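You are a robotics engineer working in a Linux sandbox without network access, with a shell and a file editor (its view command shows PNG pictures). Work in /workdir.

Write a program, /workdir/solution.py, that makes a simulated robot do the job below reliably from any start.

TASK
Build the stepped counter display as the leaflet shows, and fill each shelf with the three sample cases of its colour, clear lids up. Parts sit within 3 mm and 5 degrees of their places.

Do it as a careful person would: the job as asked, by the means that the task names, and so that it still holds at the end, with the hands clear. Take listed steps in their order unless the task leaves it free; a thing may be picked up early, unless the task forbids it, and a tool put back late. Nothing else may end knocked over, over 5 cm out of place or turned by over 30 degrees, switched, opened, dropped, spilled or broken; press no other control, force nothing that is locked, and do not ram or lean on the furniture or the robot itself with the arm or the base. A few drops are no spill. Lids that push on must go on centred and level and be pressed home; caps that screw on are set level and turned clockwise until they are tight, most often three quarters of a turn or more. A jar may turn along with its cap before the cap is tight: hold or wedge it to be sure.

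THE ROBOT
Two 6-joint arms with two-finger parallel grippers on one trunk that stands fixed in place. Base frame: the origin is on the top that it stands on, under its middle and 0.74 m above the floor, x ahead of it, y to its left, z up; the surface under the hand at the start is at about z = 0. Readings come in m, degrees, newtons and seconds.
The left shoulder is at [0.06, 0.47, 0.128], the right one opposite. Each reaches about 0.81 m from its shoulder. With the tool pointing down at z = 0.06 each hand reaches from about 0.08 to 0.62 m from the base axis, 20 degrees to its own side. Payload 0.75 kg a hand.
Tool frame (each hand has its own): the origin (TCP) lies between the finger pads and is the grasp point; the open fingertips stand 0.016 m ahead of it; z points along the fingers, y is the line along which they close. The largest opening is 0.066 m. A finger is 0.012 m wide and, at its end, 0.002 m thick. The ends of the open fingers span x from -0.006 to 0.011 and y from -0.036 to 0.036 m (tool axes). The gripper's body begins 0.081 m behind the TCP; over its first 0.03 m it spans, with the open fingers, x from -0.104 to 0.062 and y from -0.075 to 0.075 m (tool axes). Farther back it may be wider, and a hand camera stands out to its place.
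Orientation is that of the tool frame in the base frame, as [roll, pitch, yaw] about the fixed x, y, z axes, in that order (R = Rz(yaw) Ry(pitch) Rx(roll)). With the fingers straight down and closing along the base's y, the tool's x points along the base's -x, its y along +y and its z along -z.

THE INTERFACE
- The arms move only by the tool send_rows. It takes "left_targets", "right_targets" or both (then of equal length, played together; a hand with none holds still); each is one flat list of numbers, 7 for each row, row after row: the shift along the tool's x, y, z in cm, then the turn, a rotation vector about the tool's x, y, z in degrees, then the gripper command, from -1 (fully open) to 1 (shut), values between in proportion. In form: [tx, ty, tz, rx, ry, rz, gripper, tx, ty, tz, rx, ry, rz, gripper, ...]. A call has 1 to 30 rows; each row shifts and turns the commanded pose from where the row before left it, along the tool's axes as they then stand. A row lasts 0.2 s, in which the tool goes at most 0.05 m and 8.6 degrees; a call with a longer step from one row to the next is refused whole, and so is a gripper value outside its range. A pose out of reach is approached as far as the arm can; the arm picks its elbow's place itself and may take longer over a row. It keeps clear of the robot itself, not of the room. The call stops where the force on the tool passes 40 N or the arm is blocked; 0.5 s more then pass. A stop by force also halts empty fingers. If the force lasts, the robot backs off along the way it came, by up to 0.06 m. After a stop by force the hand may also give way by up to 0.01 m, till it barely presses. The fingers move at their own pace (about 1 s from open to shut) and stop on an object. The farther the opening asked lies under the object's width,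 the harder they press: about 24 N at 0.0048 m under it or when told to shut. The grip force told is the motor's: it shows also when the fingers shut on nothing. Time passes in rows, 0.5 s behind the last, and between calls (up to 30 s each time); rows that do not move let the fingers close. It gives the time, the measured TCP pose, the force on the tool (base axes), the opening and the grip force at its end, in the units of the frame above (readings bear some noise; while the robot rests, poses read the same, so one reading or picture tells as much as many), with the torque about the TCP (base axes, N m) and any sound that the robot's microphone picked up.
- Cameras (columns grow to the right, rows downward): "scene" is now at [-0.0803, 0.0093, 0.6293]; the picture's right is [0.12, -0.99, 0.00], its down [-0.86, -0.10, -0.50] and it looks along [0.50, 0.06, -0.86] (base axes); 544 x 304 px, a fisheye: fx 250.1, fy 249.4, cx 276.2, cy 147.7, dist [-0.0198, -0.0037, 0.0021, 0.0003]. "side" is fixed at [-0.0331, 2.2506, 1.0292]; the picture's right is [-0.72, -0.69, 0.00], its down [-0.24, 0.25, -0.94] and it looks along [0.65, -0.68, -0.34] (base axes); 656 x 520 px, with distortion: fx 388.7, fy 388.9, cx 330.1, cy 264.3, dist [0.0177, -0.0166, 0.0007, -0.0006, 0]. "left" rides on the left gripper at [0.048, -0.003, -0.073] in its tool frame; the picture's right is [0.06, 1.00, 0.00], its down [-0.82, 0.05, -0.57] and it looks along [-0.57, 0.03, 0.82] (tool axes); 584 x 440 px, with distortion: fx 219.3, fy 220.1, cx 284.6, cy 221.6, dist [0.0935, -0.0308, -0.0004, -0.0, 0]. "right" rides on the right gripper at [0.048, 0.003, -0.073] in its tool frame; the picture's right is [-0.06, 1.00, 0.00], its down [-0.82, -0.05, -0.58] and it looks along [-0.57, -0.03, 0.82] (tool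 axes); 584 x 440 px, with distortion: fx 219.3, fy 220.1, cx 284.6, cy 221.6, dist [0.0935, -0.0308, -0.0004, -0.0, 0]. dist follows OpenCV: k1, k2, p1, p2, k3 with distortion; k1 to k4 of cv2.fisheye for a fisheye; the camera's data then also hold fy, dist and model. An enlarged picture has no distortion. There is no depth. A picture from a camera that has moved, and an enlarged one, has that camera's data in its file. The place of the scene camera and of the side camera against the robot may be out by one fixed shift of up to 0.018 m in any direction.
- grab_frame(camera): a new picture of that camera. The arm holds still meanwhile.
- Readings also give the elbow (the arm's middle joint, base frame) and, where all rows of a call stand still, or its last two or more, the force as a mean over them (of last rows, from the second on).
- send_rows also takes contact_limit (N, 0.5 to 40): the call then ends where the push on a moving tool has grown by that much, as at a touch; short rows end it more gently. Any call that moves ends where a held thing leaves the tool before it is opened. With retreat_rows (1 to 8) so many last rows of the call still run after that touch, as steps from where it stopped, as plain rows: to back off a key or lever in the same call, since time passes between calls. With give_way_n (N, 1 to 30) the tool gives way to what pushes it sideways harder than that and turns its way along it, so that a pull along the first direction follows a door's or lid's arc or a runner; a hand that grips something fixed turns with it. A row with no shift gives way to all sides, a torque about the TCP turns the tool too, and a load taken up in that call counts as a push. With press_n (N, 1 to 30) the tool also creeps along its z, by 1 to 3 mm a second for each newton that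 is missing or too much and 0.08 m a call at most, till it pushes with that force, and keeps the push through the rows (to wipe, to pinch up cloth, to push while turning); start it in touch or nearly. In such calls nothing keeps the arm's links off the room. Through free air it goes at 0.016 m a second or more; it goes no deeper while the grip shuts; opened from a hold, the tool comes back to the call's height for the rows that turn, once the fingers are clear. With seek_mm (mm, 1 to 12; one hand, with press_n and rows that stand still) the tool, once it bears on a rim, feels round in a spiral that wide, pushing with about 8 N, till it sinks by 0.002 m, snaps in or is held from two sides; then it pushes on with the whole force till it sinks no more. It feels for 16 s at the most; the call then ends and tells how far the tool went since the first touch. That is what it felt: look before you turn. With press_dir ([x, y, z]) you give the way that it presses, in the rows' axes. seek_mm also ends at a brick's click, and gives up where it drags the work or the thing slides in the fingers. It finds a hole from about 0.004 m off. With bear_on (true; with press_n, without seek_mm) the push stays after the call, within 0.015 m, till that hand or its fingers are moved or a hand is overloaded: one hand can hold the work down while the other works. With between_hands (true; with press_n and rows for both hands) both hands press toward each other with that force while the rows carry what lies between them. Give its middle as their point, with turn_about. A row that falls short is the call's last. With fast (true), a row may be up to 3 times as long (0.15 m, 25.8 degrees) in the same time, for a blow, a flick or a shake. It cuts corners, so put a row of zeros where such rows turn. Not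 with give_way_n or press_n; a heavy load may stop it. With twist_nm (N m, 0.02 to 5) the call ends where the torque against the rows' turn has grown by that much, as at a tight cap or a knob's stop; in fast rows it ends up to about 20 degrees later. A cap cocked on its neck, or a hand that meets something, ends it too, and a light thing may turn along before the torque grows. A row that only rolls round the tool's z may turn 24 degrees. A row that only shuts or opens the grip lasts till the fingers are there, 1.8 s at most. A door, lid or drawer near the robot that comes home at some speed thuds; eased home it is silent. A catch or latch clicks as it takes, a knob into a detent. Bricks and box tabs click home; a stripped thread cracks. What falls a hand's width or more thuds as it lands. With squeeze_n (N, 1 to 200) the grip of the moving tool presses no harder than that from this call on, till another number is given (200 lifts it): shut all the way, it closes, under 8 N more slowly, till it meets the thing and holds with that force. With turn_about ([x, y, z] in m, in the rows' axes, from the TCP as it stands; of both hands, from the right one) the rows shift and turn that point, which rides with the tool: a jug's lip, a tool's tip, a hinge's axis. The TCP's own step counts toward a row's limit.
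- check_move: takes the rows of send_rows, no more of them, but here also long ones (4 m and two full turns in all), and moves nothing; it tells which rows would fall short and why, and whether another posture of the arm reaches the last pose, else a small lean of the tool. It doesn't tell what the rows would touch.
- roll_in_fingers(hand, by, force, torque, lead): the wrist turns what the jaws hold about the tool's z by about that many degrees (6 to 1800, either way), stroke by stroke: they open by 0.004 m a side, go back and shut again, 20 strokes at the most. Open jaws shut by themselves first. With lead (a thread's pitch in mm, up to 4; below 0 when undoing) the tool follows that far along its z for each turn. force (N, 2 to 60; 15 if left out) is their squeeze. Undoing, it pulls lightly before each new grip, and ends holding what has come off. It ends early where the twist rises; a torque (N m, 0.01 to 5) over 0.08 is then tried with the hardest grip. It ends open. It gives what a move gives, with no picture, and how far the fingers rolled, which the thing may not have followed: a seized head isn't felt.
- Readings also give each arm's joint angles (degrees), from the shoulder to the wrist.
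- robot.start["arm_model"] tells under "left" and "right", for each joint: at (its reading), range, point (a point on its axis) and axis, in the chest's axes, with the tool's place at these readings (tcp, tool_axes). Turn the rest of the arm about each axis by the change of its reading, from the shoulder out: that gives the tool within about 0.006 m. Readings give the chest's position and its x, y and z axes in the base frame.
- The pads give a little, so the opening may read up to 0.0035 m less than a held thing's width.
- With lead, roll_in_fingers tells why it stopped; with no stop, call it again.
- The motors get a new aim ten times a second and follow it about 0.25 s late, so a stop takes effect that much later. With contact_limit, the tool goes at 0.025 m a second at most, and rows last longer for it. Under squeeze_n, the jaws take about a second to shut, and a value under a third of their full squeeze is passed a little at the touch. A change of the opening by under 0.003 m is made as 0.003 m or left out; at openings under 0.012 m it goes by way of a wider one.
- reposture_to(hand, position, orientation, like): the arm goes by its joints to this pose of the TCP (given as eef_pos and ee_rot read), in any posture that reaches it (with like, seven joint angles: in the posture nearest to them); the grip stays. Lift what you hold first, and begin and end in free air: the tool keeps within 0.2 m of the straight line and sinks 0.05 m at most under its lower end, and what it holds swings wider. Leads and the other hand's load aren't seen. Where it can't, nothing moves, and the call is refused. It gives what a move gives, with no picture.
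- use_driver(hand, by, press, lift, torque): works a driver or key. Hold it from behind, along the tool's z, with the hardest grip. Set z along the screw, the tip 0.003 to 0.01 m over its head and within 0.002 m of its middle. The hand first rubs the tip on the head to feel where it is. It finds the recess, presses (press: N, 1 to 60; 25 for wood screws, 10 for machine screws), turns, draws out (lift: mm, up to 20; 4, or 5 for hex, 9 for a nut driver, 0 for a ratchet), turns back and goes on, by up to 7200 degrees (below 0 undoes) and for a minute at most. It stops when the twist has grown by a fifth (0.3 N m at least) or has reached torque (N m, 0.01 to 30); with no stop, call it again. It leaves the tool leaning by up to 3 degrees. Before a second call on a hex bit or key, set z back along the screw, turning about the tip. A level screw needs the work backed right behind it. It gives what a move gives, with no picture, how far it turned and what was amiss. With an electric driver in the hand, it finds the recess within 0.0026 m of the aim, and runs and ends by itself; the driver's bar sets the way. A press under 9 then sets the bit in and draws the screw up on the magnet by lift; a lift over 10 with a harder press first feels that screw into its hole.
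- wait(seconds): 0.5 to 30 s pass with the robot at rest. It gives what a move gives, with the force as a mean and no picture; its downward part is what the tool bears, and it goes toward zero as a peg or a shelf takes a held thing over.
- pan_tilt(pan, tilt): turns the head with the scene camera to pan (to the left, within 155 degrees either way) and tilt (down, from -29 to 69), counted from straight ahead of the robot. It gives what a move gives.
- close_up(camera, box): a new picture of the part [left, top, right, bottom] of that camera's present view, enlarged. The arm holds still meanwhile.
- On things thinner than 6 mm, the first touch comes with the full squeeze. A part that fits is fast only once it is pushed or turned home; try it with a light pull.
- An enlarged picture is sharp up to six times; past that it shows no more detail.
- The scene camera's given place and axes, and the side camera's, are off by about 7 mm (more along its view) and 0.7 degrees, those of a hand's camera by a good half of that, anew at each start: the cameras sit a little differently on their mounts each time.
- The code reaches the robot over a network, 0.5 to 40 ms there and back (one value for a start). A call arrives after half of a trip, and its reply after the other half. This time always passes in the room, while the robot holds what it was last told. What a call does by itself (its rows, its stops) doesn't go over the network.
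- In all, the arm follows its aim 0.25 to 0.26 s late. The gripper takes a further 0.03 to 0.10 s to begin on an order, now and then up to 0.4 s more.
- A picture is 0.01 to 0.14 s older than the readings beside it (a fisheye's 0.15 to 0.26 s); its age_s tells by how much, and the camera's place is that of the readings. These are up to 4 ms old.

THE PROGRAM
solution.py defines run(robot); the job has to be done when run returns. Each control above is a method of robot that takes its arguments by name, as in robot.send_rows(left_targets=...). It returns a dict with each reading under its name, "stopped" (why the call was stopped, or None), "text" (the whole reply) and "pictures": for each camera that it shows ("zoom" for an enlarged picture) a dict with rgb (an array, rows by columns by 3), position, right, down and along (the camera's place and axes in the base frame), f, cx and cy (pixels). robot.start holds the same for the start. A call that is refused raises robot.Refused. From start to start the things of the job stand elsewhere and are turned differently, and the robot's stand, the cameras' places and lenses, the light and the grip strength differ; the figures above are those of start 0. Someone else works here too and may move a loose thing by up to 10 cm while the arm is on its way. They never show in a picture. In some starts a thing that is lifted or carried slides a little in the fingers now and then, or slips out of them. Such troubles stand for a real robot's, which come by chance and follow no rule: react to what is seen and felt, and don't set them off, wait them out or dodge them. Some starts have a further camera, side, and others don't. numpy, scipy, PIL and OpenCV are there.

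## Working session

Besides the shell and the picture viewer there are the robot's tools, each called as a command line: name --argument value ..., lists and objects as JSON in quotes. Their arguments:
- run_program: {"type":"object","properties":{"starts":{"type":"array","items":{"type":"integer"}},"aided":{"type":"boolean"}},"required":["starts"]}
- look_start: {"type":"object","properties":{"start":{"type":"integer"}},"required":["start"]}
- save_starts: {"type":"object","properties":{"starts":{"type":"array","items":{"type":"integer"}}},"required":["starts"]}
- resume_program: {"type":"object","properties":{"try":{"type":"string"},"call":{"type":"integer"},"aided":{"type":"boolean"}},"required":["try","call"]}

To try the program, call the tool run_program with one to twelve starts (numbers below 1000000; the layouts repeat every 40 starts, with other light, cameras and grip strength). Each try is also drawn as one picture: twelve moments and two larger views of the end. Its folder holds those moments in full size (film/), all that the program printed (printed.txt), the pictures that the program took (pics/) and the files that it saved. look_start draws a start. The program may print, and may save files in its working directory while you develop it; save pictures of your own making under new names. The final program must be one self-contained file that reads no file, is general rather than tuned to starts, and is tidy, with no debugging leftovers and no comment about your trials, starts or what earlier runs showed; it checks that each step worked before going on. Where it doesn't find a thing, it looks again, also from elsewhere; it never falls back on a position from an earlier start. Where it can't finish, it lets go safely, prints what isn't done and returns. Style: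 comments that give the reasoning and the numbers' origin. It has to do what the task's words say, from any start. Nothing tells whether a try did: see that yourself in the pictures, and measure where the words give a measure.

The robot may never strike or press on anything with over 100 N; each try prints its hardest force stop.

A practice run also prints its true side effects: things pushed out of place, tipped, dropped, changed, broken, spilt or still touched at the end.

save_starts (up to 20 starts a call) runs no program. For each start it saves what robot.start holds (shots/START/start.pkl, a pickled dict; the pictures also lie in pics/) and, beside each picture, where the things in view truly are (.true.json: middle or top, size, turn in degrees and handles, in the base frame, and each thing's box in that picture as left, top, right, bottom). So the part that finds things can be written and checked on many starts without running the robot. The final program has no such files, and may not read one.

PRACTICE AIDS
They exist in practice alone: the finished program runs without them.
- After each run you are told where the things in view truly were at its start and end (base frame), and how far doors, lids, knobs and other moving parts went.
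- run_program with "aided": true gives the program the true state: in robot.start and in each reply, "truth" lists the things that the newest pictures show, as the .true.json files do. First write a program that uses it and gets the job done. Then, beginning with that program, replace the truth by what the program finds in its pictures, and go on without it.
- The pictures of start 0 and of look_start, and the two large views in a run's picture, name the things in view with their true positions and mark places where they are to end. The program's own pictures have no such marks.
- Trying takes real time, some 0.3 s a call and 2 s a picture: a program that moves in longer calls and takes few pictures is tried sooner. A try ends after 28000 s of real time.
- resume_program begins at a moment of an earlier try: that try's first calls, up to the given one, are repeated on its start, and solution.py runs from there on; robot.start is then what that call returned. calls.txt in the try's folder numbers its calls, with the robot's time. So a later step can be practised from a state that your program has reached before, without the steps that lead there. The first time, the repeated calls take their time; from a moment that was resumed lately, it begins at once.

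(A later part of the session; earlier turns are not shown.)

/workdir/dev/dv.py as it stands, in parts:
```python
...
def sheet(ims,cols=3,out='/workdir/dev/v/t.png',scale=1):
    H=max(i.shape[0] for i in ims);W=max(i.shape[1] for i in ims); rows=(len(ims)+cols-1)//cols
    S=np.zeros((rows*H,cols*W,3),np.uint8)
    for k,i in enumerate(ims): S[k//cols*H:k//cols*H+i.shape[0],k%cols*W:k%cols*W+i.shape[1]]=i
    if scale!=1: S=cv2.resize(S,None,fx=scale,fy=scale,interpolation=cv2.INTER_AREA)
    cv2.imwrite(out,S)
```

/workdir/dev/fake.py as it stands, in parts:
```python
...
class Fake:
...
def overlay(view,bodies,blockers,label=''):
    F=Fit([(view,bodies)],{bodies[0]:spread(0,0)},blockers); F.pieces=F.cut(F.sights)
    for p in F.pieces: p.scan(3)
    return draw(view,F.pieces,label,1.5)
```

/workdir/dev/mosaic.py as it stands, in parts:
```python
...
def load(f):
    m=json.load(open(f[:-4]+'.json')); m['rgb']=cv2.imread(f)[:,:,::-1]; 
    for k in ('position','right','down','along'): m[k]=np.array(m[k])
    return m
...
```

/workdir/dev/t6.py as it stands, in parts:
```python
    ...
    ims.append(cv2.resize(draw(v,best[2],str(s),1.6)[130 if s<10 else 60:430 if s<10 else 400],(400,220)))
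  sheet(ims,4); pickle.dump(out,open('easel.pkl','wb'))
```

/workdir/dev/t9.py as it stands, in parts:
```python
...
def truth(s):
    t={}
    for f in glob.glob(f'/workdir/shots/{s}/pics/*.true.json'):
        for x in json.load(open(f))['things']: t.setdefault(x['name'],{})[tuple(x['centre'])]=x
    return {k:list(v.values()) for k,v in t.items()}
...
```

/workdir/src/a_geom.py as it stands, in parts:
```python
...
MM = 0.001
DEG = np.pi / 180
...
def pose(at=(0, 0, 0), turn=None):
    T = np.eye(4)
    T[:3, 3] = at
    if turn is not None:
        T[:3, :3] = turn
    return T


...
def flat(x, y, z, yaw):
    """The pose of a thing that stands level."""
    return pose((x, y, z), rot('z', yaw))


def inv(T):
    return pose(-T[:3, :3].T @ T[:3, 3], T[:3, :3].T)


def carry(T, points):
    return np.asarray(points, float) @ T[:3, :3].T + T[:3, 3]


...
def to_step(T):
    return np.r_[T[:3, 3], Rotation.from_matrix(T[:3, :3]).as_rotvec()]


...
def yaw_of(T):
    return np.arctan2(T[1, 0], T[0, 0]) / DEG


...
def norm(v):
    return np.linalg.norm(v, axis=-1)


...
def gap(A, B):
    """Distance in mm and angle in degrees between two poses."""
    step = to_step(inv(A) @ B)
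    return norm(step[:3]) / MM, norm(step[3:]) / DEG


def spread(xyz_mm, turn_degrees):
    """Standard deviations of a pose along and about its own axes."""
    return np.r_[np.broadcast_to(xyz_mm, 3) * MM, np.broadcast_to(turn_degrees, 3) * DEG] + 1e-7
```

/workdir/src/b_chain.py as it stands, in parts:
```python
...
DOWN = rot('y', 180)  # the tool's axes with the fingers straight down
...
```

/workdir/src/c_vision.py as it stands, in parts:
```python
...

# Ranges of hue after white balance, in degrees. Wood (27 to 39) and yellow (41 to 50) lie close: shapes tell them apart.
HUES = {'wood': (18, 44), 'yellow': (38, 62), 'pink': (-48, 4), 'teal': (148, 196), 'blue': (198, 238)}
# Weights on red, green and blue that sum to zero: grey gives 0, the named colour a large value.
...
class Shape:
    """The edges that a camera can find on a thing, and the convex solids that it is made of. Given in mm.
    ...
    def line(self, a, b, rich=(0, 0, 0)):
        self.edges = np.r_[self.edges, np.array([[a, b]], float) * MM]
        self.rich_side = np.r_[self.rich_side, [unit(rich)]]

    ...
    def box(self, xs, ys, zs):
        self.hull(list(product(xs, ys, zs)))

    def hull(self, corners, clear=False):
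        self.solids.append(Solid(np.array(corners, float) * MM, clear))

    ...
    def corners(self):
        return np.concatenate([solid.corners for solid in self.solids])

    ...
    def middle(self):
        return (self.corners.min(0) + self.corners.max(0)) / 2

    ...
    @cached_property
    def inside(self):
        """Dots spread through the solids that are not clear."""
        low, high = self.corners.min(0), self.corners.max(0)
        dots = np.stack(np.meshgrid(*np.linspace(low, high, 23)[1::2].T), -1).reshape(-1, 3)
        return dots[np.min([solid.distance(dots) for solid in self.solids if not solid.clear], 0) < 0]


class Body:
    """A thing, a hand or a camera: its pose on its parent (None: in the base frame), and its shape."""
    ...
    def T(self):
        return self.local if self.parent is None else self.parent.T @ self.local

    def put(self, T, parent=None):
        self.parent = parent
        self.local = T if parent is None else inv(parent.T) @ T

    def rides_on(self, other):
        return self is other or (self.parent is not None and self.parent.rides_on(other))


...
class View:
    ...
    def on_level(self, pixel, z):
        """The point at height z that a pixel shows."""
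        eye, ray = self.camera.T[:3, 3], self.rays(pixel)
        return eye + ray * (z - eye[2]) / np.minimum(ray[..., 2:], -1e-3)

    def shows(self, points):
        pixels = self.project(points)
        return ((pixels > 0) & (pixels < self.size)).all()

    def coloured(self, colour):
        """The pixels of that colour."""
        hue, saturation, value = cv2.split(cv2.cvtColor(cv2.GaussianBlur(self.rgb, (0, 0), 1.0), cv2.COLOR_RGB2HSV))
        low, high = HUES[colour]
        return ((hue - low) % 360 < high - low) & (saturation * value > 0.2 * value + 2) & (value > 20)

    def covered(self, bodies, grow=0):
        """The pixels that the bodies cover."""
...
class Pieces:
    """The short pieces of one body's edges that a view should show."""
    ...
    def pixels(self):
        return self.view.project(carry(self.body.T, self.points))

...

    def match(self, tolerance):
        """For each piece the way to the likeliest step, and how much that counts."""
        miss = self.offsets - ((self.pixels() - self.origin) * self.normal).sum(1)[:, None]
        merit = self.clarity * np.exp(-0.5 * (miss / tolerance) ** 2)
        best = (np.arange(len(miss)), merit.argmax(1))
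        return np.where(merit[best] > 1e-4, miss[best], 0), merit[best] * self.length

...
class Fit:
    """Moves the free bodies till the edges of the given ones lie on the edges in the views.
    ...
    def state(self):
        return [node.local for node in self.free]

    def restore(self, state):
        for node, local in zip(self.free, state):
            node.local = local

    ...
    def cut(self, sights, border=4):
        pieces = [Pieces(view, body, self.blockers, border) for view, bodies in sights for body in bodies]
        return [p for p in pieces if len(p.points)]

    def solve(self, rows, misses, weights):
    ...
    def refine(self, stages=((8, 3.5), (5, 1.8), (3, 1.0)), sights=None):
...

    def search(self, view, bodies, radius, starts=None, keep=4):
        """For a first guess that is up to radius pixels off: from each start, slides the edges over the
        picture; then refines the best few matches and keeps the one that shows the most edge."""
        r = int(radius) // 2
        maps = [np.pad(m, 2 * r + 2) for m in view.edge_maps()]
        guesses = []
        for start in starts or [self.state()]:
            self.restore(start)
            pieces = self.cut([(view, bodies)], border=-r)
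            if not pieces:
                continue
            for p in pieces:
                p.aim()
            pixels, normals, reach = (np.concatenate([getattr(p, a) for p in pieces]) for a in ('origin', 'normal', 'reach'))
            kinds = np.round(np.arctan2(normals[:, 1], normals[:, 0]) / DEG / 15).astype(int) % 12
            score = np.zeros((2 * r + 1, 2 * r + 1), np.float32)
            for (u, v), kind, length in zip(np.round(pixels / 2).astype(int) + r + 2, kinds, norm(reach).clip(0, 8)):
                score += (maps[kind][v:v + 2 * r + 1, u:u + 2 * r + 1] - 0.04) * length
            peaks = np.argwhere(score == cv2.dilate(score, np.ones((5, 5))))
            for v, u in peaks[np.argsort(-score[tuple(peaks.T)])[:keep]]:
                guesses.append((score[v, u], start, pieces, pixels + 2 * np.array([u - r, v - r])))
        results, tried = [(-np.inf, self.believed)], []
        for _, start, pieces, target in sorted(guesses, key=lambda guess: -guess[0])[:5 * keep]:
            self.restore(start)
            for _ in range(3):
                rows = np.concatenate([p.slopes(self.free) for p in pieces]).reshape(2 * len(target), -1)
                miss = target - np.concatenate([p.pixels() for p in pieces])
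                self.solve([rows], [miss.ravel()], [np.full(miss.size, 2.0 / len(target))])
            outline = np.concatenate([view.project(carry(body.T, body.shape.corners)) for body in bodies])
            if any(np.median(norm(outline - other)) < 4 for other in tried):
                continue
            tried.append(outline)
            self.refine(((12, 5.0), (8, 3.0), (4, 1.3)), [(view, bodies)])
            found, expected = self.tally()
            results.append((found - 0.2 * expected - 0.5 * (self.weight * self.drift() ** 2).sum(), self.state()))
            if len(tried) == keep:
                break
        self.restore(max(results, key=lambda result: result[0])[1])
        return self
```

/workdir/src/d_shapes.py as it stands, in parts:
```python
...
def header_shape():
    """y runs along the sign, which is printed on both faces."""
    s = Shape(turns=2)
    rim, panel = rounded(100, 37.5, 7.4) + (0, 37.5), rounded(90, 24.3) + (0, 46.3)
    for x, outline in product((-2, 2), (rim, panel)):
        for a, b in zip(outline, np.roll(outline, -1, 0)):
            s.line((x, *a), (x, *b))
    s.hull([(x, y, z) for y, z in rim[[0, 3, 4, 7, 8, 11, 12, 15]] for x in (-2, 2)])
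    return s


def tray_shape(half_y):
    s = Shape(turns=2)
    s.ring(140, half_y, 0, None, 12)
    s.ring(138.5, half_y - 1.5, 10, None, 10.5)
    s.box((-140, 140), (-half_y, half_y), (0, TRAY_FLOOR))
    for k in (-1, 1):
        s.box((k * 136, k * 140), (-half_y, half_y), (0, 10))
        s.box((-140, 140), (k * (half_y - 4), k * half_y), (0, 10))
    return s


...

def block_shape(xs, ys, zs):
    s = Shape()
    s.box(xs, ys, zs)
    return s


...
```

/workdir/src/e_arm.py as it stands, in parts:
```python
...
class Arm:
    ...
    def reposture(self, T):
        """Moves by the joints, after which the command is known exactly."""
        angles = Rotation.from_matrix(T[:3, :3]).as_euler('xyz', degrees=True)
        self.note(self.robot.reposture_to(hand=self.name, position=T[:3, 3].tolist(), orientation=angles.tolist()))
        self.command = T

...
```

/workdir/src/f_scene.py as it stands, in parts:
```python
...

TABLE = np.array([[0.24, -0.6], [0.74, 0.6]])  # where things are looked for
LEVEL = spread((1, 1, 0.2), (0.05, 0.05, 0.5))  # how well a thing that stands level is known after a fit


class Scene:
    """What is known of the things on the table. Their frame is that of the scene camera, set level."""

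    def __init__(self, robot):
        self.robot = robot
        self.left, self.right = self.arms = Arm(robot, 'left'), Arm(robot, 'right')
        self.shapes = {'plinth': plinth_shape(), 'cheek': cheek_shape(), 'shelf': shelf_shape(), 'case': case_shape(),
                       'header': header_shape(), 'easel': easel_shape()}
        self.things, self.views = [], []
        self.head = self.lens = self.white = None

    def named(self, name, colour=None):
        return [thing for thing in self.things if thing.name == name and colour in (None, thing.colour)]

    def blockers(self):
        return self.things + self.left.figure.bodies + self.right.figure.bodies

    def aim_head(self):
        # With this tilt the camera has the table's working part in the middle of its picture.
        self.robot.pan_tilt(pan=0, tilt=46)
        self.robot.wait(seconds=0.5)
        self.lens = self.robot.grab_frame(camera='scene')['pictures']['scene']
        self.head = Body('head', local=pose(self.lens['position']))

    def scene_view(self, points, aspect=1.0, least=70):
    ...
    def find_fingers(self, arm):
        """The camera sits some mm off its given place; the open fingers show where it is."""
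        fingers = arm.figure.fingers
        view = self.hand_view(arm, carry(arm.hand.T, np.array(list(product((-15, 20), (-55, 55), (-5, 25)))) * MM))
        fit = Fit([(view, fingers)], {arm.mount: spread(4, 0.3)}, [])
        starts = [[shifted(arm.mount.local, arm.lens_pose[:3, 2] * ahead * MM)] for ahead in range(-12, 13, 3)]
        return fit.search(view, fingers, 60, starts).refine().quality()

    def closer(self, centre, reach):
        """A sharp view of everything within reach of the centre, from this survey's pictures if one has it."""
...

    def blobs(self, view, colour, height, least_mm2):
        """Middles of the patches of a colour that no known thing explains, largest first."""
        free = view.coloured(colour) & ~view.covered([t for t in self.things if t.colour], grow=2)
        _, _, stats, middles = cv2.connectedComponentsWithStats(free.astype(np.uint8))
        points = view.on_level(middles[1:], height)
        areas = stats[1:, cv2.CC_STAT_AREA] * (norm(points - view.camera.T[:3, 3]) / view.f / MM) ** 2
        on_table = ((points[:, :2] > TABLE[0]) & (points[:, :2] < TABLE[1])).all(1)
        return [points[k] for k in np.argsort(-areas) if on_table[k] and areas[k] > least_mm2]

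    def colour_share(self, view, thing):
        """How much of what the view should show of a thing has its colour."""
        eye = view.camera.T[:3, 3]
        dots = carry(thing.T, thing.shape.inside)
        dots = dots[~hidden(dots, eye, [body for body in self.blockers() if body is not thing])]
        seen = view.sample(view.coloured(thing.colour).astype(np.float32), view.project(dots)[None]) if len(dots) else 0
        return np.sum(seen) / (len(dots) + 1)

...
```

View /workdir/dev/v/t.png

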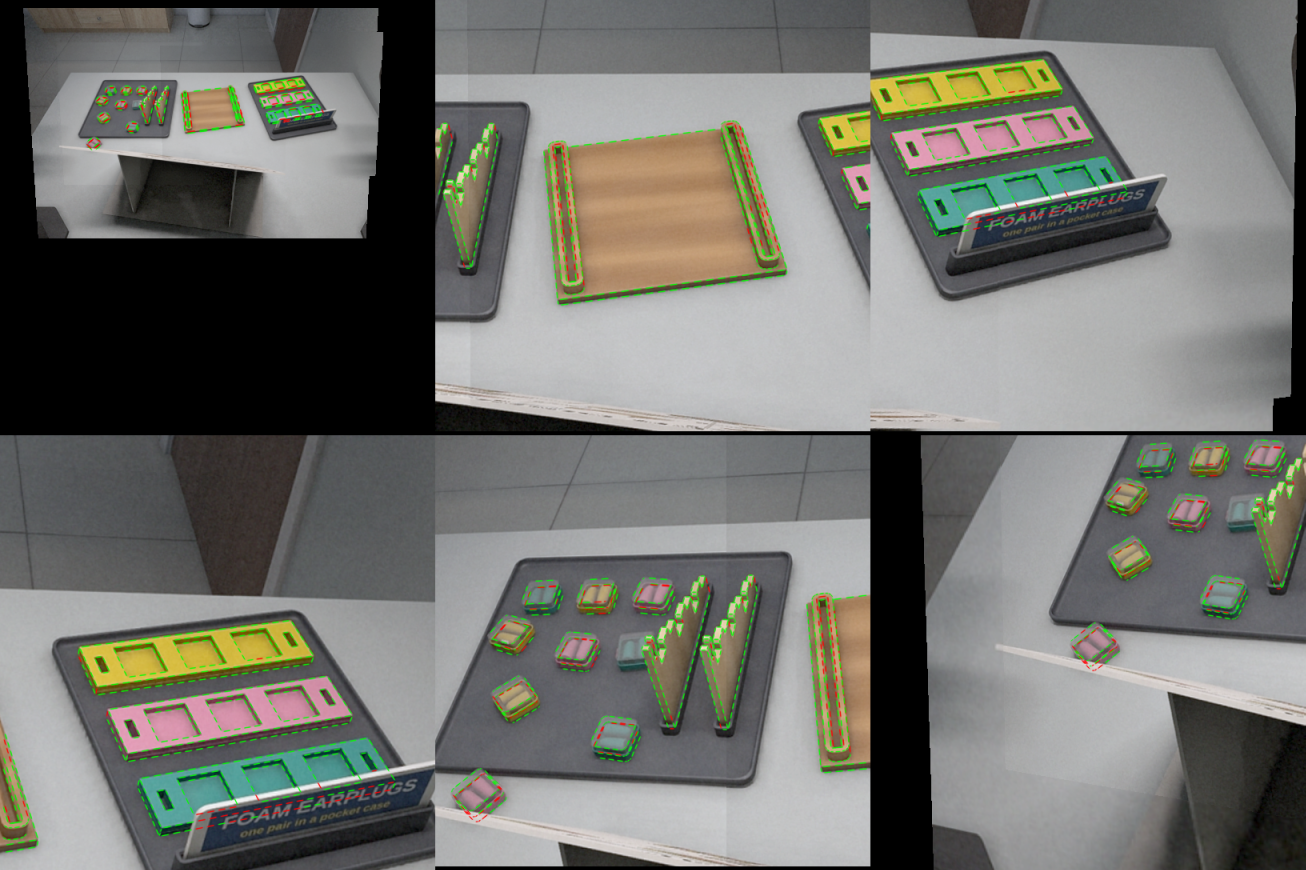

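```bash
cd /workdir && python3 - <<'EOF'
p='/workdir/src/f_scene.py'; s=open(p).read()
old=s[s.index("    def match(self"):]
new='''    def family(self, thing):
        return [other for other in self.things if other.rides_on(thing) and other is not thing] + [thing]

    def floor_at(self, point):
        for tray in self.named('tray'):
            if (np.abs(carry(inv(tray.T), point)) < tray.shape.corners.max(0))[:2].all():
                return TRAY_FLOOR * MM
        return 0.0

    def levelled(self, thing):
        """The thing's pose if it stands level on the table or its tray."""
        return flat(*thing.T[:2, 3], self.floor_at(thing.T[:3, 3]), yaw_of(thing.T))

    def match(self, thing, view, starts, reach):
        """Fits a thing that is within reach of one of these poses, and tells how much of its edge shows."""
        bodies = self.family(thing)
        height, tilt = (0.7, 0.15) if self.level else (5, 0.5)
        thing.local = starts[len(starts) // 2]
        fit = Fit([(view, bodies)], {thing: spread((300, 300, height), (tilt, tilt, 1000))}, {*self.blockers(), thing})
        radius = reach * view.f / norm(thing.T[:3, 3] - view.camera.T[:3, 3])
        return fit.search(view, bodies, radius, [[start] for start in starts]).refine().quality()

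    def turns(self, thing, view, centre):
        """The thing's poses at the centre, turned every way; from one to the next its ends move by 6 pixels."""
        step = min(6 * norm(centre - view.camera.T[:3, 3]) / (view.f * thing.shape.radius) / DEG, 15)
        period = 360 / len(thing.shape.alike) if len(self.family(thing)) == 1 else 360
        return [flat(*centre[:2], self.floor_at(centre), yaw) for yaw in np.arange(0, period, step)]

    def find(self, thing):
        """Tries the unexplained patches of the thing's colour till it fits one."""
        shape = thing.shape
        for blob in self.blobs(self.views[0], thing, 0.1 * (shape.radius / MM) ** 2)[:5]:
            view = self.closer(blob, shape.radius + 0.01)
            quality = self.match(thing, view, self.turns(thing, view, blob), 0.015 + 0.35 * shape.radius)
            share = self.colour_share(view, thing)
            log(f'find {thing.name} {thing.colour} {(thing.T[:3, 3] / MM).round(1)} {yaw_of(thing.T):.0f} q{quality:.2f} c{share:.2f}')
            if quality > 0.35 and share > 0.2:
                return True
        return False

    def find_new(self, name, colour, count=1):
        while len(self.named(name, colour)) < count:
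            thing = Body(name, self.shapes[name], colour=colour)
            if not self.find(thing):
                return
            self.things.append(thing)

    def find_easel(self):
        """The leaflet stands between the robot and the work, facing away."""
        easel = Body('easel', self.shapes['easel'])
        starts = [flat(x, y, 0, yaw) for x, y, yaw in product(np.arange(0.24, 0.39, 0.028), np.arange(-0.24, 0.25, 0.03),
                                                              range(-18, 19, 3))]
        quality = self.match(easel, self.views[0], starts, 0.028)
        log('easel', (easel.T[:3, 3] / MM).round(1), round(yaw_of(easel.T), 1), round(quality, 2))
        if quality > 0.25:
            self.things.append(easel)

    def find_tray(self, parts, half_y):
        """A tray lies under these parts and is turned as the first of them."""
        tray = Body('tray', tray_shape(half_y))
        centre = np.mean([part.T[:3, 3] for part in parts], 0)
        view = self.closer(centre, 0.17)
        starts = [flat(*centre[:2], 0, yaw_of(parts[0].T) + turn) for turn in range(-6, 7, 2)]
        quality = self.match(tray, view, starts, 0.14)
        log('tray', (tray.T[:3, 3] / MM).round(1), round(yaw_of(tray.T), 1), round(quality, 2))
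        if quality > 0.25:
            self.things.append(tray)
            for part in parts:
                if part.name in HOLDERS:
                    self.things.append(Body('holder', block_shape(*HOLDERS[part.name])))
                    self.things[-1].put(part.T, tray)

    def level_head(self):
        """Corrects the scene camera's height and tilt: the things' sizes are known and they stand level."""
        things = [thing for thing in self.things if thing.parent is None]
        fit = Fit([(view, [thing for thing in things if view.shows(thing.T[:3, 3])]) for view in self.views],
                  {self.head: spread((0, 0, 12), (0.8, 0.8, 0)),
                   **{thing: spread((30, 30, 0.2), (0.05, 0.05, 3)) for thing in things}}, self.blockers())
        fit.believed[1:] = [self.levelled(thing) for thing in things]
        fit.refine(((4, 1.8), (4, 1.5), (3, 1.0)))
        self.level = True
        log('head', (to_step(inv(fit.believed[0]) @ self.head.T) / [MM, MM, MM, DEG, DEG, DEG]).round(2))

    def first_survey(self):
        self.views = [self.scene_view(np.array(list(product((0.12, 0.74), (-0.55, 0.55), (0,)))), 0.6)]
        self.find_easel()
        for kind in [('plinth', 'wood'), ('header', 'blue'), ('shelf', 'yellow'), ('shelf', 'pink'), ('shelf', 'teal'),
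                     ('cheek', 'wood', 2)]:
            self.find_new(*kind)
        self.find_tray(self.named('cheek'), 150)
        self.find_tray(self.named('shelf') + self.named('header'), 120)
        self.level_head()
        for colour in STEPS:
            self.find_new('case', colour, 3)
'''
s=s.replace(old,new)
s=s.replace('''    def blobs(self, view, colour, height, least_mm2):
        """Middles of the patches of a colour that no known thing explains, largest first."""
        free = view.coloured(colour) & ~view.covered([t for t in self.things if t.colour], grow=2)
''','''    def blobs(self, view, thing, least_mm2):
        """Middles of the patches of the thing's colour that no other thing explains, largest first."""
        others = [other for other in self.things if other.colour and not other.rides_on(thing)]
        free = view.coloured(thing.colour) & ~view.covered(others, grow=1)
''').replace("view.on_level(middles[1:], height)","view.on_level(middles[1:], thing.shape.middle[2])")
s=s.replace("        self.head = self.lens = self.white = None\n","        self.head = self.lens = self.white = None\n        self.level = False\n")
s=s.replace("""LEVEL = spread""","""HOLDERS = {'cheek': ((-92, 92), (-8, 8), (0, 12)), 'header': ((-8, 8), (-105, 105), (0, 25))}  # they stay on the trays
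LEVEL = spread""")
open(p,'w').write(s)
p='/workdir/src/c_vision.py'; s=open(p).read()
s=s.replace("(saturation * value > 0.2 * value + 2)","(saturation * value > 0.16 * value + 2)")
s=s.replace("""        for planes in""","""        for planes in""")
s=s.replace("""        pieces = [Pieces(view, body, self.blockers, border) for view, bodies in sights for body in bodies]
""","""        pieces = [Pieces(view, body, self.blockers, border) for view, bodies in sights for body in bodies
                  if len(body.shape.edges)]
""")
s=s.replace("""        return ((pixels > 0) & (pixels < self.size)).all()""","""        return ((pixels > 0) & (pixels < self.size)).all()""")
open(p,'w').write(s)
p='/workdir/src/a_geom.py'; s=open(p).read()
s+='''

def log(*words):
    print(*words)
'''
open(p,'w').write(s)
EOF
cd dev; cat > t12.py <<'EOF'
from fake import *
from f_scene import *
import f_scene,time
V=len(sys.argv)==2
if not V: f_scene.log=lambda *a:print('  ',*a) if a[0] in('head','easel','tray') or float(a[0].split(' q')[1][:4])<0.45 else 0
EA=pickle.load(open('easel.pkl','rb'))
for n in map(int,sys.argv[1:]):
    t=time.time(); r=Fake(n); s=Scene(r)
    for arm,y in ((s.right,-0.42),(s.left,0.5)): arm.reposture(pose((0.33,y,0.27),DOWN))
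    s.aim_head(); q=[round(float(s.find_fingers(a)),2) for a in s.arms]; s.first_survey()
    tr=np.array([x['centre'] for v in truth(n).values() for x in v]); P=np.array([carry(b.T,b.shape.middle) for b in s.things if b.colour]); e=P-tr[norm(P[:,None]-tr).argmin(1)]; ok=norm(e)<0.035
    print(n,q,len(P),r.pics,round(time.time()-t),'err',e[ok].mean(0)/MM,e[ok].std(0)/MM,(~ok).sum(),'easel',np.round(gap(EA[n],s.named('easel')[0].T)))
    pickle.dump(s.things,open(f'v/things{n}.pkl','wb'))
    if V: sheet([overlay(v,s.things,s.blockers()) for v in s.views],3,scale=0.8)
EOF
python3 t12.py 0 1 2 3 4 > /tmp/a.txt & python3 t12.py 5 6 7 8 9 > /tmp/b.txt; wait; cat /tmp/a.txt /tmp/b.txt
```

```text
   easel [312.3  70.6  -7.2] -7.9 0.74
   find cheek wood [615.2 305.2  -0.4] -166 q0.28 c0.05
   find cheek wood [516.9 228.7   2.2] 174 q0.29 c0.26
   find cheek wood [527.9 373.9   0.4] 89 q0.28 c0.10
   find cheek wood [611.  364.2  -5. ] 89 q0.31 c0.15
   find cheek wood [393.2 325.9  -1.5] -90 q0.33 c0.00
   easel [306.1  21.1 -12.3] 6.0 0.74
   find cheek wood [645.4 186.    0.5] -139 q0.16 c0.07
   find cheek wood [518.1 172.9  -2. ] 179 q0.27 c0.38
   find cheek wood [472.5 318.6  -1.1] 94 q0.32 c0.18
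   find cheek wood [519.6 291.   -1. ] 95 q0.39 c0.29
   find cheek wood [531.4 207.4  -0.6] 171 q0.25 c0.31
   find cheek wood [520.7 285.3  -2.7] 85 q0.32 c0.54
   find cheek wood [416.  270.4  -0.9] 89 q0.33 c0.00
   find cheek wood [471.8 315.4   3.8] 90 q0.34 c0.21
   tray [568.  292.  -10.5] 89.5 0.75
   tray [ 516.5 -276.5   -2.5] -1.0 0.84
   head [  0.     0.   -11.36   0.5   -0.54  -0.  ]
5 [0.75, 0.81] 14 10 11 err [23.89 -0.17 -0.08] [7.27 5.62 0.19] 2 easel [9. 1.]
   easel [288.2 -47.3   4.6] -11.6 0.69
   find cheek wood [476.4 152.3  -0.1] -179 q0.38 c0.08
   find cheek wood [476.4 152.3  -0.1] -179 q0.38 c0.08
   find cheek wood [331.8 546.6   0.1] 55 q0.37 c0.07
   find cheek wood [458.6 137.9  -3. ] -164 q0.36 c0.09
   find cheek wood [502.1 312.3   2.7] 116 q0.35 c0.09
   find cheek wood [504.2 221.5  -0.9] 84 q0.40 c0.37
   tray [277.2 346.1  -0.5] 58.2 0.26
   tray [ 546.3 -349.8    8. ] 3.4 0.82
   head [-0.    0.    1.41  0.05  0.69  0.  ]
   find case yellow [309.2 544.3  -0. ] 43 q0.31 c0.19
   find case yellow [305.9 562.   -0. ] 55 q0.43 c0.25
6 [0.84, 0.75] 16 13 12 err [ -8.34 -12.74  -1.98] [2.9  1.72 2.45] 3 easel [10.  0.]
   easel [310.7  22.4   4.7] 11.7 0.7
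   find cheek wood [494.8 243.5  -0.4] 178 q0.31 c0.54
   find cheek wood [386.6 212.6  -0.5] 173 q0.27 c0.18
   find cheek wood [443.1 341.3  -0.1] 117 q0.30 c0.00
   find cheek wood [493.7 344.4   2.6] 74 q0.35 c0.29
   find cheek wood [535.2 295.    0.4] -152 q0.34 c0.31
numpy/_core/fromnumeric.py:3860: RuntimeWarning: Mean of empty slice.
  return _methods._mean(a, axis=axis, dtype=dtype,
numpy/_core/_methods.py:144: RuntimeWarning: invalid value encountered in scalar divide
  ret = ret.dtype.type(ret / rcount)
/workdir/src/c_vision.py:126: RuntimeWarning: invalid value encountered in cast
  return np.r_[middle - half, middle + half].round().astype(int).tolist()
Traceback (most recent call last):
  File "/workdir/dev/t12.py", line 10, in <module>
    s.aim_head(); q=[round(float(s.find_fingers(a)),2) for a in s.arms]; s.first_survey()
                                                                         ~~~~~~~~~~~~~~^^
  File "/workdir/src/f_scene.py", line 182, in first_survey
    self.find_tray(self.named('cheek'), 150)
    ~~~~~~~~~~~~~~^^^^^^^^^^^^^^^^^^^^^^^^^^
  File "/workdir/src/f_scene.py", line 154, in find_tray
    view = self.closer(centre, 0.17)
  File "/workdir/src/f_scene.py", line 72, in closer
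    self.views.append(self.scene_view(centre + cube * max(1.1 * reach, 0.15)))
                      ~~~~~~~~~~~~~~~^^^^^^^^^^^^^^^^^^^^^^^^^^^^^^^^^^^^^^^^
  File "/workdir/src/f_scene.py", line 39, in scene_view
    picture = self.robot.close_up(camera='scene', box=box)['pictures']['zoom']
              ~~~~~~~~~~~~~~~~~~~^^^^^^^^^^^^^^^^^^^^^^^^^
  File "/workdir/dev/fake.py", line 39, in close_up
    if camera=='scene': z=zoom_of([rpic(9,k,s.n) for k in(9,6,8,7)],rpic(9,5,s.n),box,True)
                          ~~~~~~~^^^^^^^^^^^^^^^^^^^^^^^^^^^^^^^^^^^^^^^^^^^^^^^^^^^^^^^^^^
  File "/workdir/dev/fake.py", line 7, in zoom_of
    l,t,r,b=box; W=lens['rgb'].shape[1]; H=int(round(W*(b-t)/(r-l))); R=camera_pose(lens)[:3,:3]
                                                     ~~~~~~~^^~~~~
ZeroDivisionError: division by zero
numpy/_core/fromnumeric.py:3860: RuntimeWarning: Mean of empty slice.
  return _methods._mean(a, axis=axis, dtype=dtype,
numpy/_core/_methods.py:144: RuntimeWarning: invalid value encountered in scalar divide
  ret = ret.dtype.type(ret / rcount)
/workdir/src/c_vision.py:126: RuntimeWarning: invalid value encountered in cast
  return np.r_[middle - half, middle + half].round().astype(int).tolist()
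Traceback (most recent call last):
  File "/workdir/dev/t12.py", line 10, in <module>
    s.aim_head(); q=[round(float(s.find_fingers(a)),2) for a in s.arms]; s.first_survey()
                                                                         ~~~~~~~~~~~~~~^^
  File "/workdir/src/f_scene.py", line 182, in first_survey
    self.find_tray(self.named('cheek'), 150)
    ~~~~~~~~~~~~~~^^^^^^^^^^^^^^^^^^^^^^^^^^
  File "/workdir/src/f_scene.py", line 154, in find_tray
    view = self.closer(centre, 0.17)
  File "/workdir/src/f_scene.py", line 72, in closer
    self.views.append(self.scene_view(centre + cube * max(1.1 * reach, 0.15)))
                      ~~~~~~~~~~~~~~~^^^^^^^^^^^^^^^^^^^^^^^^^^^^^^^^^^^^^^^^
  File "/workdir/src/f_scene.py", line 39, in scene_view
    picture = self.robot.close_up(camera='scene', box=box)['pictures']['zoom']
              ~~~~~~~~~~~~~~~~~~~^^^^^^^^^^^^^^^^^^^^^^^^^
  File "/workdir/dev/fake.py", line 39, in close_up
    if camera=='scene': z=zoom_of([rpic(9,k,s.n) for k in(9,6,8,7)],rpic(9,5,s.n),box,True)
                          ~~~~~~~^^^^^^^^^^^^^^^^^^^^^^^^^^^^^^^^^^^^^^^^^^^^^^^^^^^^^^^^^^
  File "/workdir/dev/fake.py", line 7, in zoom_of
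    l,t,r,b=box; W=lens['rgb'].shape[1]; H=int(round(W*(b-t)/(r-l))); R=camera_pose(lens)[:3,:3]
                                                     ~~~~~~~^^~~~~
ZeroDivisionError: division by zero
```

```bash
cd /workdir && python3 - <<'EOF'
p='/workdir/src/c_vision.py'; s=open(p).read()
s=s.replace("""        results, tried = [(-np.inf, self.believed)], []""","""        results, tried = [(-np.inf, self.believed, self.believed)], []""")
s=s.replace("""            self.restore(start)
            for _ in range(3):""","""            self.believed = start
            self.restore(start)
            for _ in range(3):""")
s=s.replace(""".sum(), self.state()))""",""".sum(), start, self.state()))""")
s=s.replace("""        self.restore(max(results, key=lambda result: result[0])[1])""","""        _, self.believed, best = max(results, key=lambda result: result[0])
        self.restore(best)""")
open(p,'w').write(s)
EOF
cd dev; export OMP_NUM_THREADS=1; python3 t12.py 0 1 2 3 4 > /tmp/a.txt 2>&1 & python3 t12.py 5 6 7 8 9 > /tmp/b.txt 2>&1; wait; cat /tmp/a.txt /tmp/b.txt | cut -c1-150
```

```text
   easel [312.4  70.7  -7.2] -7.9 0.74
   tray [529.4 318.6  -1.6] 0.2 0.86
   tray [ 531.3 -263.7   10.1] 12.1 0.84
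   head [-0.   -0.   -5.53 -0.09  0.24  0.  ]
0 [0.74, 0.72] 16 10 8 err [-8.25  9.2  -0.11] [0.76 1.59 0.2 ] 0 easel [11.  0.]
   easel [272.2  57.6  -1.3] -4.3 0.73
   tray [472.7 317.5   5.9] -0.4 0.77
   tray [ 487.5 -278.5   -0.5] 169.9 0.89
   head [ 0.   -0.    1.57 -0.2  -0.11 -0.  ]
1 [0.79, 0.61] 16 9 8 err [ 4.88 11.99 -0.11] [1.04 0.83 0.15] 0 easel [4. 0.]
   easel [309.9   3.4  -2.4] -6.2 0.77
   tray [539.9 267.4   2.9] -0.4 0.85
   tray [ 544.1 -341.2    6.8] 7.2 0.79
   head [ 0.    0.   -7.69 -0.51  0.03 -0.  ]
2 [0.86, 0.68] 16 10 8 err [ 3.06  5.01 -0.12] [1.14 1.09 0.17] 0 easel [8. 1.]
   easel [308.2 -73.7  -0. ] 6.3 0.74
   tray [546.6 258.2  -1.7] -1.4 0.86
   tray [ 516.5 -360.5    3.8] 6.0 0.82
   head [ 0.    0.   -5.02  0.15 -0.19  0.  ]
   find case teal [609.3 344.1   4. ] -6 q0.44 c0.65
3 [0.87, 0.69] 16 10 8 err [13.14 -4.38 -0.09] [8.76 4.41 0.17] 1 easel [9. 1.]
   easel [ 286.5 -103.2    0.6] -2.9 0.73
   find cheek wood [326.5 558.5  -0.3] 55 q0.40 c0.49
   tray [531.9 318.1   0.5] -0.4 0.48
   tray [ 523.2 -339.1    6.2] 163.8 0.86
   head [ 0.   -0.   -8.76 -0.13 -0.38 -0.  ]
4 [0.82, 0.75] 16 11 9 err [  2.94 -13.92  -0.11] [6.3  2.25 0.17] 1 easel [4. 0.]
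   easel [306.2  20.8 -12.2] 5.9 0.74
   tray [549.  298.6   4.9] -0.6 0.86
   tray [ 516.5 -276.5   -2.5] 179.0 0.84
   head [ 0.   -0.   -1.97  0.31  0.57  0.  ]
5 [0.75, 0.81] 16 10 8 err [11.72 -2.65 -0.09] [5.74 4.51 0.2 ] 0 easel [10.  0.]
   easel [288.1 -47.1   4.9] -11.6 0.7
   tray [540.2 241.6   4.6] -1.5 0.83
   tray [ 558.5 -357.4  -11.3] -177.0 0.77
   head [ 0.   -0.   -0.31  0.13  0.49  0.  ]
6 [0.84, 0.76] 16 10 9 err [ -7.7  -12.56  -0.12] [1.67 0.98 0.17] 1 easel [11.  0.]
   easel [309.3  31.    2.2] 11.5 0.71
   tray [526.5 318.1   7. ] 0.2 0.86
   tray [ 556.4 -297.2    0.1] 8.9 0.87
   head [  0.     0.   -10.82   0.36  -0.17  -0.  ]
   find case teal [586.6 322.    4. ] 92 q0.44 c0.57
   find case yellow [615.8 380.    4. ] 24 q0.42 c0.76
7 [0.8, 0.72] 16 10 8 err [ 0.72 16.1  -0.07] [2.41 6.21 0.19] 0 easel [14.  0.]
   easel [299.6 -14.6  -2.6] -3.9 0.77
   tray [522.  318.1   1.5] 0.2 0.81
   tray [ 503.7 -278.9    5.4] 8.9 0.87
   head [ 0.   -0.01 -9.16  1.14  0.26  0.  ]
8 [0.76, 0.71] 16 10 8 err [-11.95  24.82  -0.08] [2.46 3.32 0.16] 0 easel [20.  1.]
   easel [284.4  19.8   3.3] 1.2 0.69
   tray [528.7 269.9   0.7] 0.0 0.85
   tray [ 518.4 -377.3   -1. ] 7.9 0.85
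   head [-0.   -0.   -4.54  0.77 -0.01  0.  ]
9 [0.87, 0.84] 16 9 8 err [-0.73 11.02 -0.08] [2.12 4.77 0.2 ] 0 easel [10.  1.]
```

```bash
cd /workdir && python3 - <<'EOF'
p='/workdir/src/c_vision.py'; s=open(p).read()
s=s.replace("""# Ranges of hue after white balance, in degrees. Wood (27 to 39) and yellow (41 to 50) lie close: shapes tell them apart.
HUES = {'wood': (18, 44), 'yellow': (38, 62), 'pink': (-48, 4), 'teal': (148, 196), 'blue': (198, 238)}""","""# Range of hue (degrees) and least saturation after white balance. Wood (27 to 39) and yellow (41 to 50) lie close,
# so shapes have to tell them apart; shadows are warm, so these two need more saturation.
HUES = {'wood': (18, 44, 0.26), 'yellow': (38, 62, 0.26), 'pink': (-48, 4, 0.16), 'teal': (148, 196, 0.16),
        'blue': (198, 238, 0.2)}""")
s=s.replace("low, high = HUES[colour]","low, high, least = HUES[colour]").replace("(saturation * value > 0.16 * value + 2)","(saturation * value > least * value + 2)")
open(p,'w').write(s)
p='/workdir/src/f_scene.py'; s=open(p).read()
s=s.replace("""        shape = thing.shape
        for blob""","""        shape, best = thing.shape, (0, thing.T)
        for blob""")
s=s.replace("""            if quality > 0.35 and share > 0.2:
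                return True
        return False
""","""            if share > 0.2 and quality > best[0]:
                best = quality, thing.T
            if best[0] > 0.5:
                break
        thing.local = best[1]
        return best[0] > 0.35
""")
open(p,'w').write(s)
EOF
cd dev; sed -i 's/ok=norm(e)<0.035/ok=norm(e-np.median(e,0))<0.012/' t12.py; sed -i "s/a\[0\] in('head','easel','tray') or/a[0] not in('head','easel','tray') and/" t12.py; export OMP_NUM_THREADS=1; python3 t12.py 0 1 2 3 4 > /tmp/a.txt 2>&1 & python3 t12.py 5 6 7 8 9 > /tmp/b.txt 2>&1; wait; cat /tmp/a.txt /tmp/b.txt | cut -c1-150; python3 t12.py 4 | tail -1; python3 -c "
import cv2;i=cv2.imread('v/t.png');cv2.imwrite('v/t.png',i[435:,:870])"
```

```text
0 [0.74, 0.72] 16 10 9 err [-8.27  9.19 -0.11] [0.77 1.59 0.2 ] 0 easel [11.  0.]
1 [0.79, 0.61] 16 9 8 err [ 4.91 12.07 -0.11] [1.02 0.83 0.15] 0 easel [4. 0.]
2 [0.86, 0.68] 16 11 9 err [ 2.79  5.18 -0.08] [0.26 1.27 0.14] 1 easel [8. 1.]
3 [0.87, 0.69] 16 12 10 err [17.12 -2.   -0.02] [3.96 2.61 0.13] 4 easel [10.  1.]
   find shelf teal [ 573.4 -338.4    1.4] 164 q0.44 c0.00
   find cheek wood [326.  557.9  -0.2] 55 q0.42 c0.50
   find case teal [ 505.8 -330.1    4. ] 73 q0.37 c0.66
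   find case teal [ 505.8 -330.1    4. ] 73 q0.37 c0.66
   find case teal [ 505.8 -330.1    4. ] 73 q0.37 c0.66
4 [0.82, 0.75] 15 13 11 err [ 6.24 -9.24 -2.2 ] [3.37 2.14 2.41] 2 easel [4. 0.]
5 [0.75, 0.81] 16 11 9 err [15.45 -0.18 -0.02] [2.48 3.   0.17] 4 easel [9. 0.]
6 [0.84, 0.76] 16 10 9 err [-3.05 -8.32 -2.35] [3.91 2.86 2.34] 2 easel [9. 0.]
   find case yellow [616.1 380.1   4. ] 24 q0.40 c0.75
7 [0.8, 0.72] 16 11 9 err [ 1.03 17.4  -0.03] [2.41 4.44 0.16] 1 easel [13.  0.]
8 [0.76, 0.71] 15 10 9 err [-11.39  24.55  -0.05] [1.7  3.2  0.12] 0 easel [20.  1.]
9 [0.87, 0.84] 16 9 9 err [-0.71 11.1  -0.08] [2.71 4.56 0.21] 0 easel [10.  1.]
4 [0.82, 0.75] 15 13 10 err [ 6.24 -9.24 -2.2 ] [3.37 2.14 2.41] 2 easel [4. 0.]
```

View /workdir/dev/v/t.png

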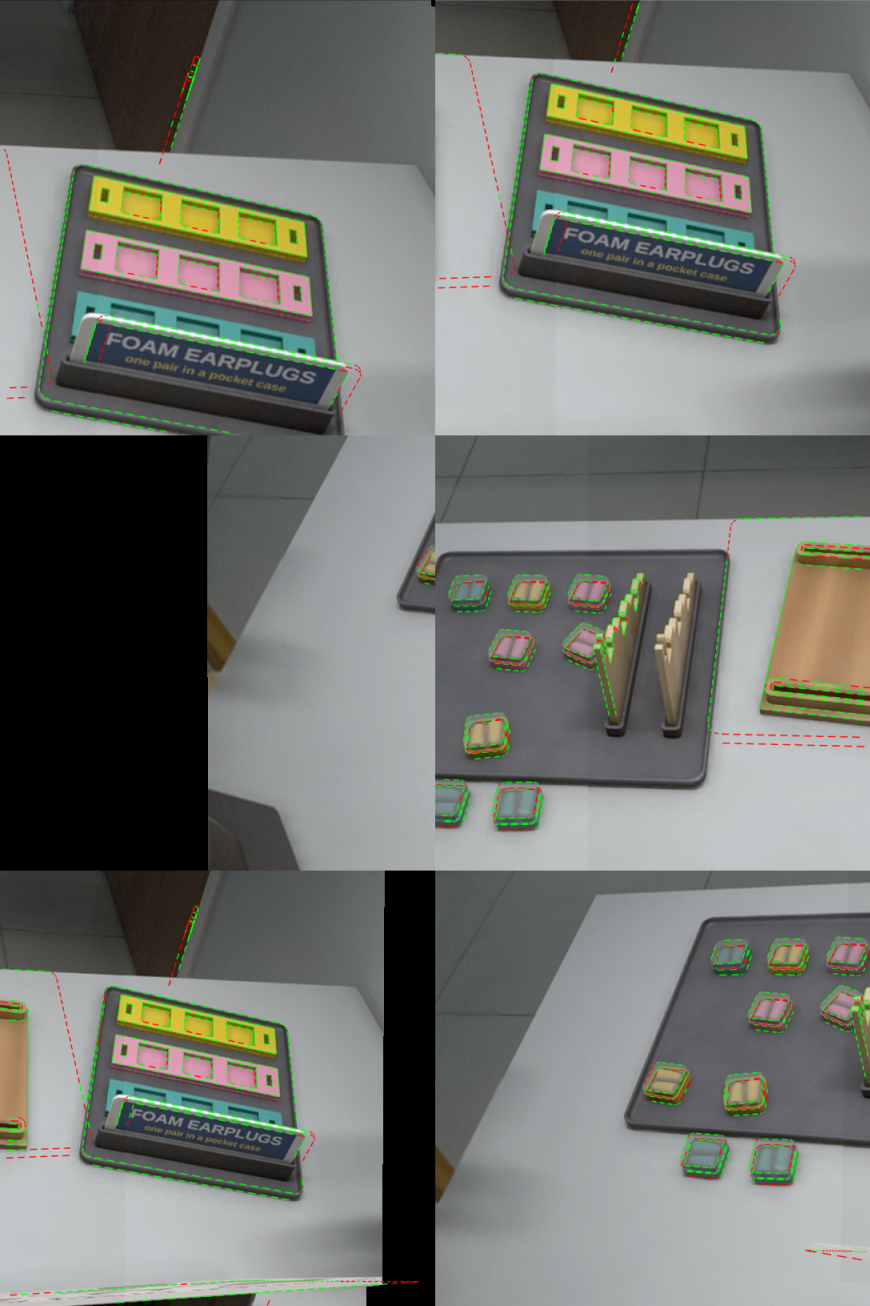

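```bash
cd /workdir && python3 - <<'EOF'
p='/workdir/src/d_shapes.py'; s=open(p).read()
old=s[s.index("    for x, outline in product((-2, 2)"):s.index("def tray_shape")]
new='''    for x, outline in product((-2, 2), (rim, panel)):
        for a, b in zip(outline, np.roll(outline, -1, 0)):
            s.line((x, *a), (x, *b), np.cross((1, 0, 0), (0, *(b - a))) * (outline is panel))
    s.hull([(x, y, z) for y, z in rim[[0, 3, 4, 7, 8, 11, 12, 15]] for x in (-2, 2)])
    s.painted = np.array(list(product((0,), range(-86, 87, 4), (28, 66, 68)))) * MM  # the panel, clear of its letters
    return s


'''
s=s.replace(old,new)
s=s.replace('''def block_shape(xs, ys, zs):
    s = Shape()
    s.box(xs, ys, zs)
    return s
''','''def holder_shape(half_x, half_y, height):
    """The slotted block on a tray in which a cheek or the header stands at first."""
    s = Shape()
    s.box((-half_x, half_x), (-half_y, half_y), (0, height))
    return s
''')
open(p,'w').write(s)
p='/workdir/src/c_vision.py'; s=open(p).read()
s=s.replace('''    def inside(self):
        """Dots spread through the solids that are not clear."""''','''    def painted(self):
        """Dots where the thing has its colour: throughout the solids that are not clear."""''')
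s=s.replace("starts=None, keep=4","starts=None, keep=5")
open(p,'w').write(s)
p='/workdir/src/f_scene.py'; s=open(p).read()
s=s.replace("thing.shape.inside","thing.shape.painted")
s=s.replace("HOLDERS = {'cheek': ((-92, 92), (-8, 8), (0, 12)), 'header': ((-8, 8), (-105, 105), (0, 25))}  # they stay on the trays","HOLDERS = {'cheek': (92, 8, 12), 'header': (8, 105, 25)}")
s=s.replace("TABLE = np.array([[0.24, -0.6], [0.74, 0.6]])  # where things are looked for","TABLE = np.array([[0.22, -0.56], [0.72, 0.56]])  # the part of the table's top where things are looked for")
old=s[s.index("    def blobs("):s.index("    def colour_share")]
new='''    def blobs(self, thing):
        """Middles of the patches of the thing's colour that no other thing explains, largest first."""
        others = [other for other in self.things if other.colour and not other.rides_on(thing)]
        patches = []
        for view in self.views:
            free = view.coloured(thing.colour) & ~view.covered(others, grow=1 + int(view.f / 600))
            _, _, stats, middles = cv2.connectedComponentsWithStats(free.astype(np.uint8))
            points = view.on_level(middles[1:], thing.shape.middle[2])
            areas = stats[1:, cv2.CC_STAT_AREA] * (norm(points - view.camera.T[:3, 3]) / view.f) ** 2
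            patches += [(a, p) for a, p in zip(areas, points) if a > 0.06 * thing.shape.radius ** 2 and on_table(p)]
        blobs = []
        for _, point in sorted(patches, key=lambda patch: -patch[0]):
            if all(norm(point - other) > 0.25 * thing.shape.radius + 0.005 for other in blobs):
                blobs.append(point)
        return blobs

'''
s=s.replace(old,new)
s=s.replace("self.blobs(self.views[0], thing, 0.1 * (shape.radius / MM) ** 2)[:5]","self.blobs(thing)[:6]")
s=s.replace("if share > 0.2 and quality > best[0]:","if share > 0.4 and quality > best[0] and on_table(thing.T[:3, 3]):")
s=s.replace('''class Scene:''','''def on_table(point):
    return ((point[:2] > TABLE[0]) & (point[:2] < TABLE[1])).all()


class Scene:''')
s=s.replace('''            thing = Body(name, self.shapes[name], colour=colour)
            if not self.find(thing):
                return
            self.things.append(thing)
''','''            thing = Body(name, self.shapes[name], colour=colour)
            if name in HOLDERS:
                self.things.append(Body('holder', holder_shape(*HOLDERS[name]), parent=thing))
            if not self.find(thing):
                self.things = [other for other in self.things if other.parent is not thing]
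                return
            self.things.append(thing)
''')
s=s.replace('''            for part in parts:
                if part.name in HOLDERS:
                    self.things.append(Body('holder', block_shape(*HOLDERS[part.name])))
                    self.things[-1].put(part.T, tray)
''','')
s=s.replace('''        self.level_head()
''','''        self.level_head()
        for holder in self.named('holder'):
            holder.put(holder.T, min(self.named('tray'), key=lambda tray: gap(tray.T, holder.T)[0], default=None))
''')
s=s.replace("if len(self.family(thing)) == 1 else 360","if not any(t.colour for t in self.family(thing)[:-1]) else 360")
open(p,'w').write(s)
EOF
cd dev; export OMP_NUM_THREADS=1; python3 t12.py 0 1 2 3 4 > /tmp/a.txt 2>&1 & python3 t12.py 5 6 7 8 9 > /tmp/b.txt 2>&1; wait; cat /tmp/a.txt /tmp/b.txt | cut -c1-150; cat > t13.py <<'EOF'
from fake import *
from f_scene import *
ims=[]
for n in range(10):
    r=Fake(n); s=Scene(r); s.aim_head(); s.white=None
    th=pickle.load(open(f'v/things{n}.pkl','rb')); tr=truth(n)
    for b in th:
        if b.name in('plinth','cheek','shelf','header'):
            k={'plinth':'display plinth','cheek':'stepped cheek','shelf':'display shelf','header':'header sign'}[b.name]; c=carry(b.T,b.shape.middle); P=np.array([x['centre'] for x in tr[k]]); e=c-P[norm(P-c).argmin()]; print(b.name[0],(e[:2]/MM).round().astype(int),end=' ')
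    print()
EOF
python3 t13.py
```

```text
0 [0.74, 0.72] 16 11 10 err [-6.94 11.12 -0.11] [0.48 2.29 0.21] 0 easel [11.  0.]
   find cheek wood [437.8 431.8  -1.2] 162 q0.32 c0.07
   find cheek wood [327.5 301.5  -0.6] 139 q0.34 c0.00
   find cheek wood [460.8 284.1  -0.2] 29 q0.41 c0.26
1 [0.79, 0.61] 16 11 12 err [ 9.18 14.29 -2.24] [1.86 2.36 2.29] 1 easel [4. 0.]
2 [0.86, 0.68] 16 10 10 err [ 3.39  5.02 -0.12] [0.27 1.12 0.16] 0 easel [8. 1.]
3 [0.87, 0.69] 15 12 11 err [17.39 -2.23 -0.02] [3.99 2.53 0.13] 3 easel [9. 1.]
   find shelf teal [ 574.4 -338.7    0.5] 164 q0.44 c0.00
   find shelf teal [616.6 293.   -3.4] -2 q0.21 c0.09
   find shelf teal [ 521.8 -244.1    1.1] 74 q0.44 c0.14
   find cheek wood [326.1 557.8  -0.3] 55 q0.43 c0.50
   find case teal [ 503.6 -328.3    4. ] 74 q0.37 c0.66
   find case teal [ 521.9 -266.4    4.1] 73 q0.34 c0.65
   find case teal [ 503.6 -328.3    4. ] 74 q0.37 c0.66
   find case teal [ 521.9 -266.4    4.1] 73 q0.34 c0.65
   find case teal [ 503.6 -328.3    4. ] 74 q0.37 c0.66
   find case teal [ 521.9 -266.4    4.1] 73 q0.34 c0.65
4 [0.82, 0.75] 15 14 13 err [ 3.32 -7.42 -0.03] [2.02 2.04 0.12] 1 easel [4. 0.]
   find case teal [375.  397.9   0.1] 28 q0.43 c0.54
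5 [0.75, 0.81] 16 11 9 err [15.51 -0.32 -0.02] [2.49 2.93 0.17] 4 easel [10.  0.]
   find cheek wood [514.7 307.4  -3.3] 111 q0.36 c0.08
   find cheek wood [511.4 302.3   1.4] 111 q0.32 c0.07
6 [0.84, 0.76] 16 13 14 err [ -7.87 -10.09  -0.11] [2.05 1.96 0.17] 1 easel [10.  0.]
   find case teal [586.6 322.3   4. ] 92 q0.44 c0.57
   find case yellow [615.9 380.2   4. ] 23 q0.41 c0.76
7 [0.8, 0.72] 16 11 10 err [ 0.98 17.39 -0.03] [2.35 4.49 0.16] 1 easel [14.  0.]
8 [0.76, 0.71] 15 11 10 err [-10.26  26.07  -0.07] [2.16 3.18 0.15] 1 easel [12.  1.]
9 [0.87, 0.84] 15 9 9 err [-0.33 11.55 -0.06] [1.95 4.45 0.18] 0 easel [10.  1.]
p [-7 10] h [-6  7] s [-7  8] s [-7  7] s [-7  8] c [-6 12] c [-6 11] 
p [ 5 12] h [ 8 11] s [ 9 12] s [ 9 11] s [ 9 11] c [11 15] c [ 241 -511] 
p [4 5] h [3 3] s [3 4] s [3 3] s [3 3] c [4 5] c [4 5] 
p [ 7 -7] s [  2 -13] s [  0 -11] s [ -1 -10] c [16 -4] c [15 -5] 
p [  2 -10] h [ -3 -20] s [ -1 -11] s [ -1 -11] c [ 4 -8] c [ 3 -8] 
p [10 -7] h [ 3 -8] s [  3 -10] s [ 3 -9] s [ 3 -9] c [15 -3] c [14 -4] 
p [ -9 -11] h [-11 -13] s [-11 -13] s [-11 -13] s [-11 -13] c [ -7 -10] c [-224  368] 
p [-1 14] h [-2 -1] s [ 1 10] s [-1 10] s [-1 10] c [ 1 17] c [ 1 16] 
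p [-12  22] s [-14  22] s [-14  21] s [-13  21] c [-9 25] c [ -9 -24] 
p [-4  8] s [-1  4] s [-2  4] s [-3  4] c [ 1 12] c [ 0 11] 
```

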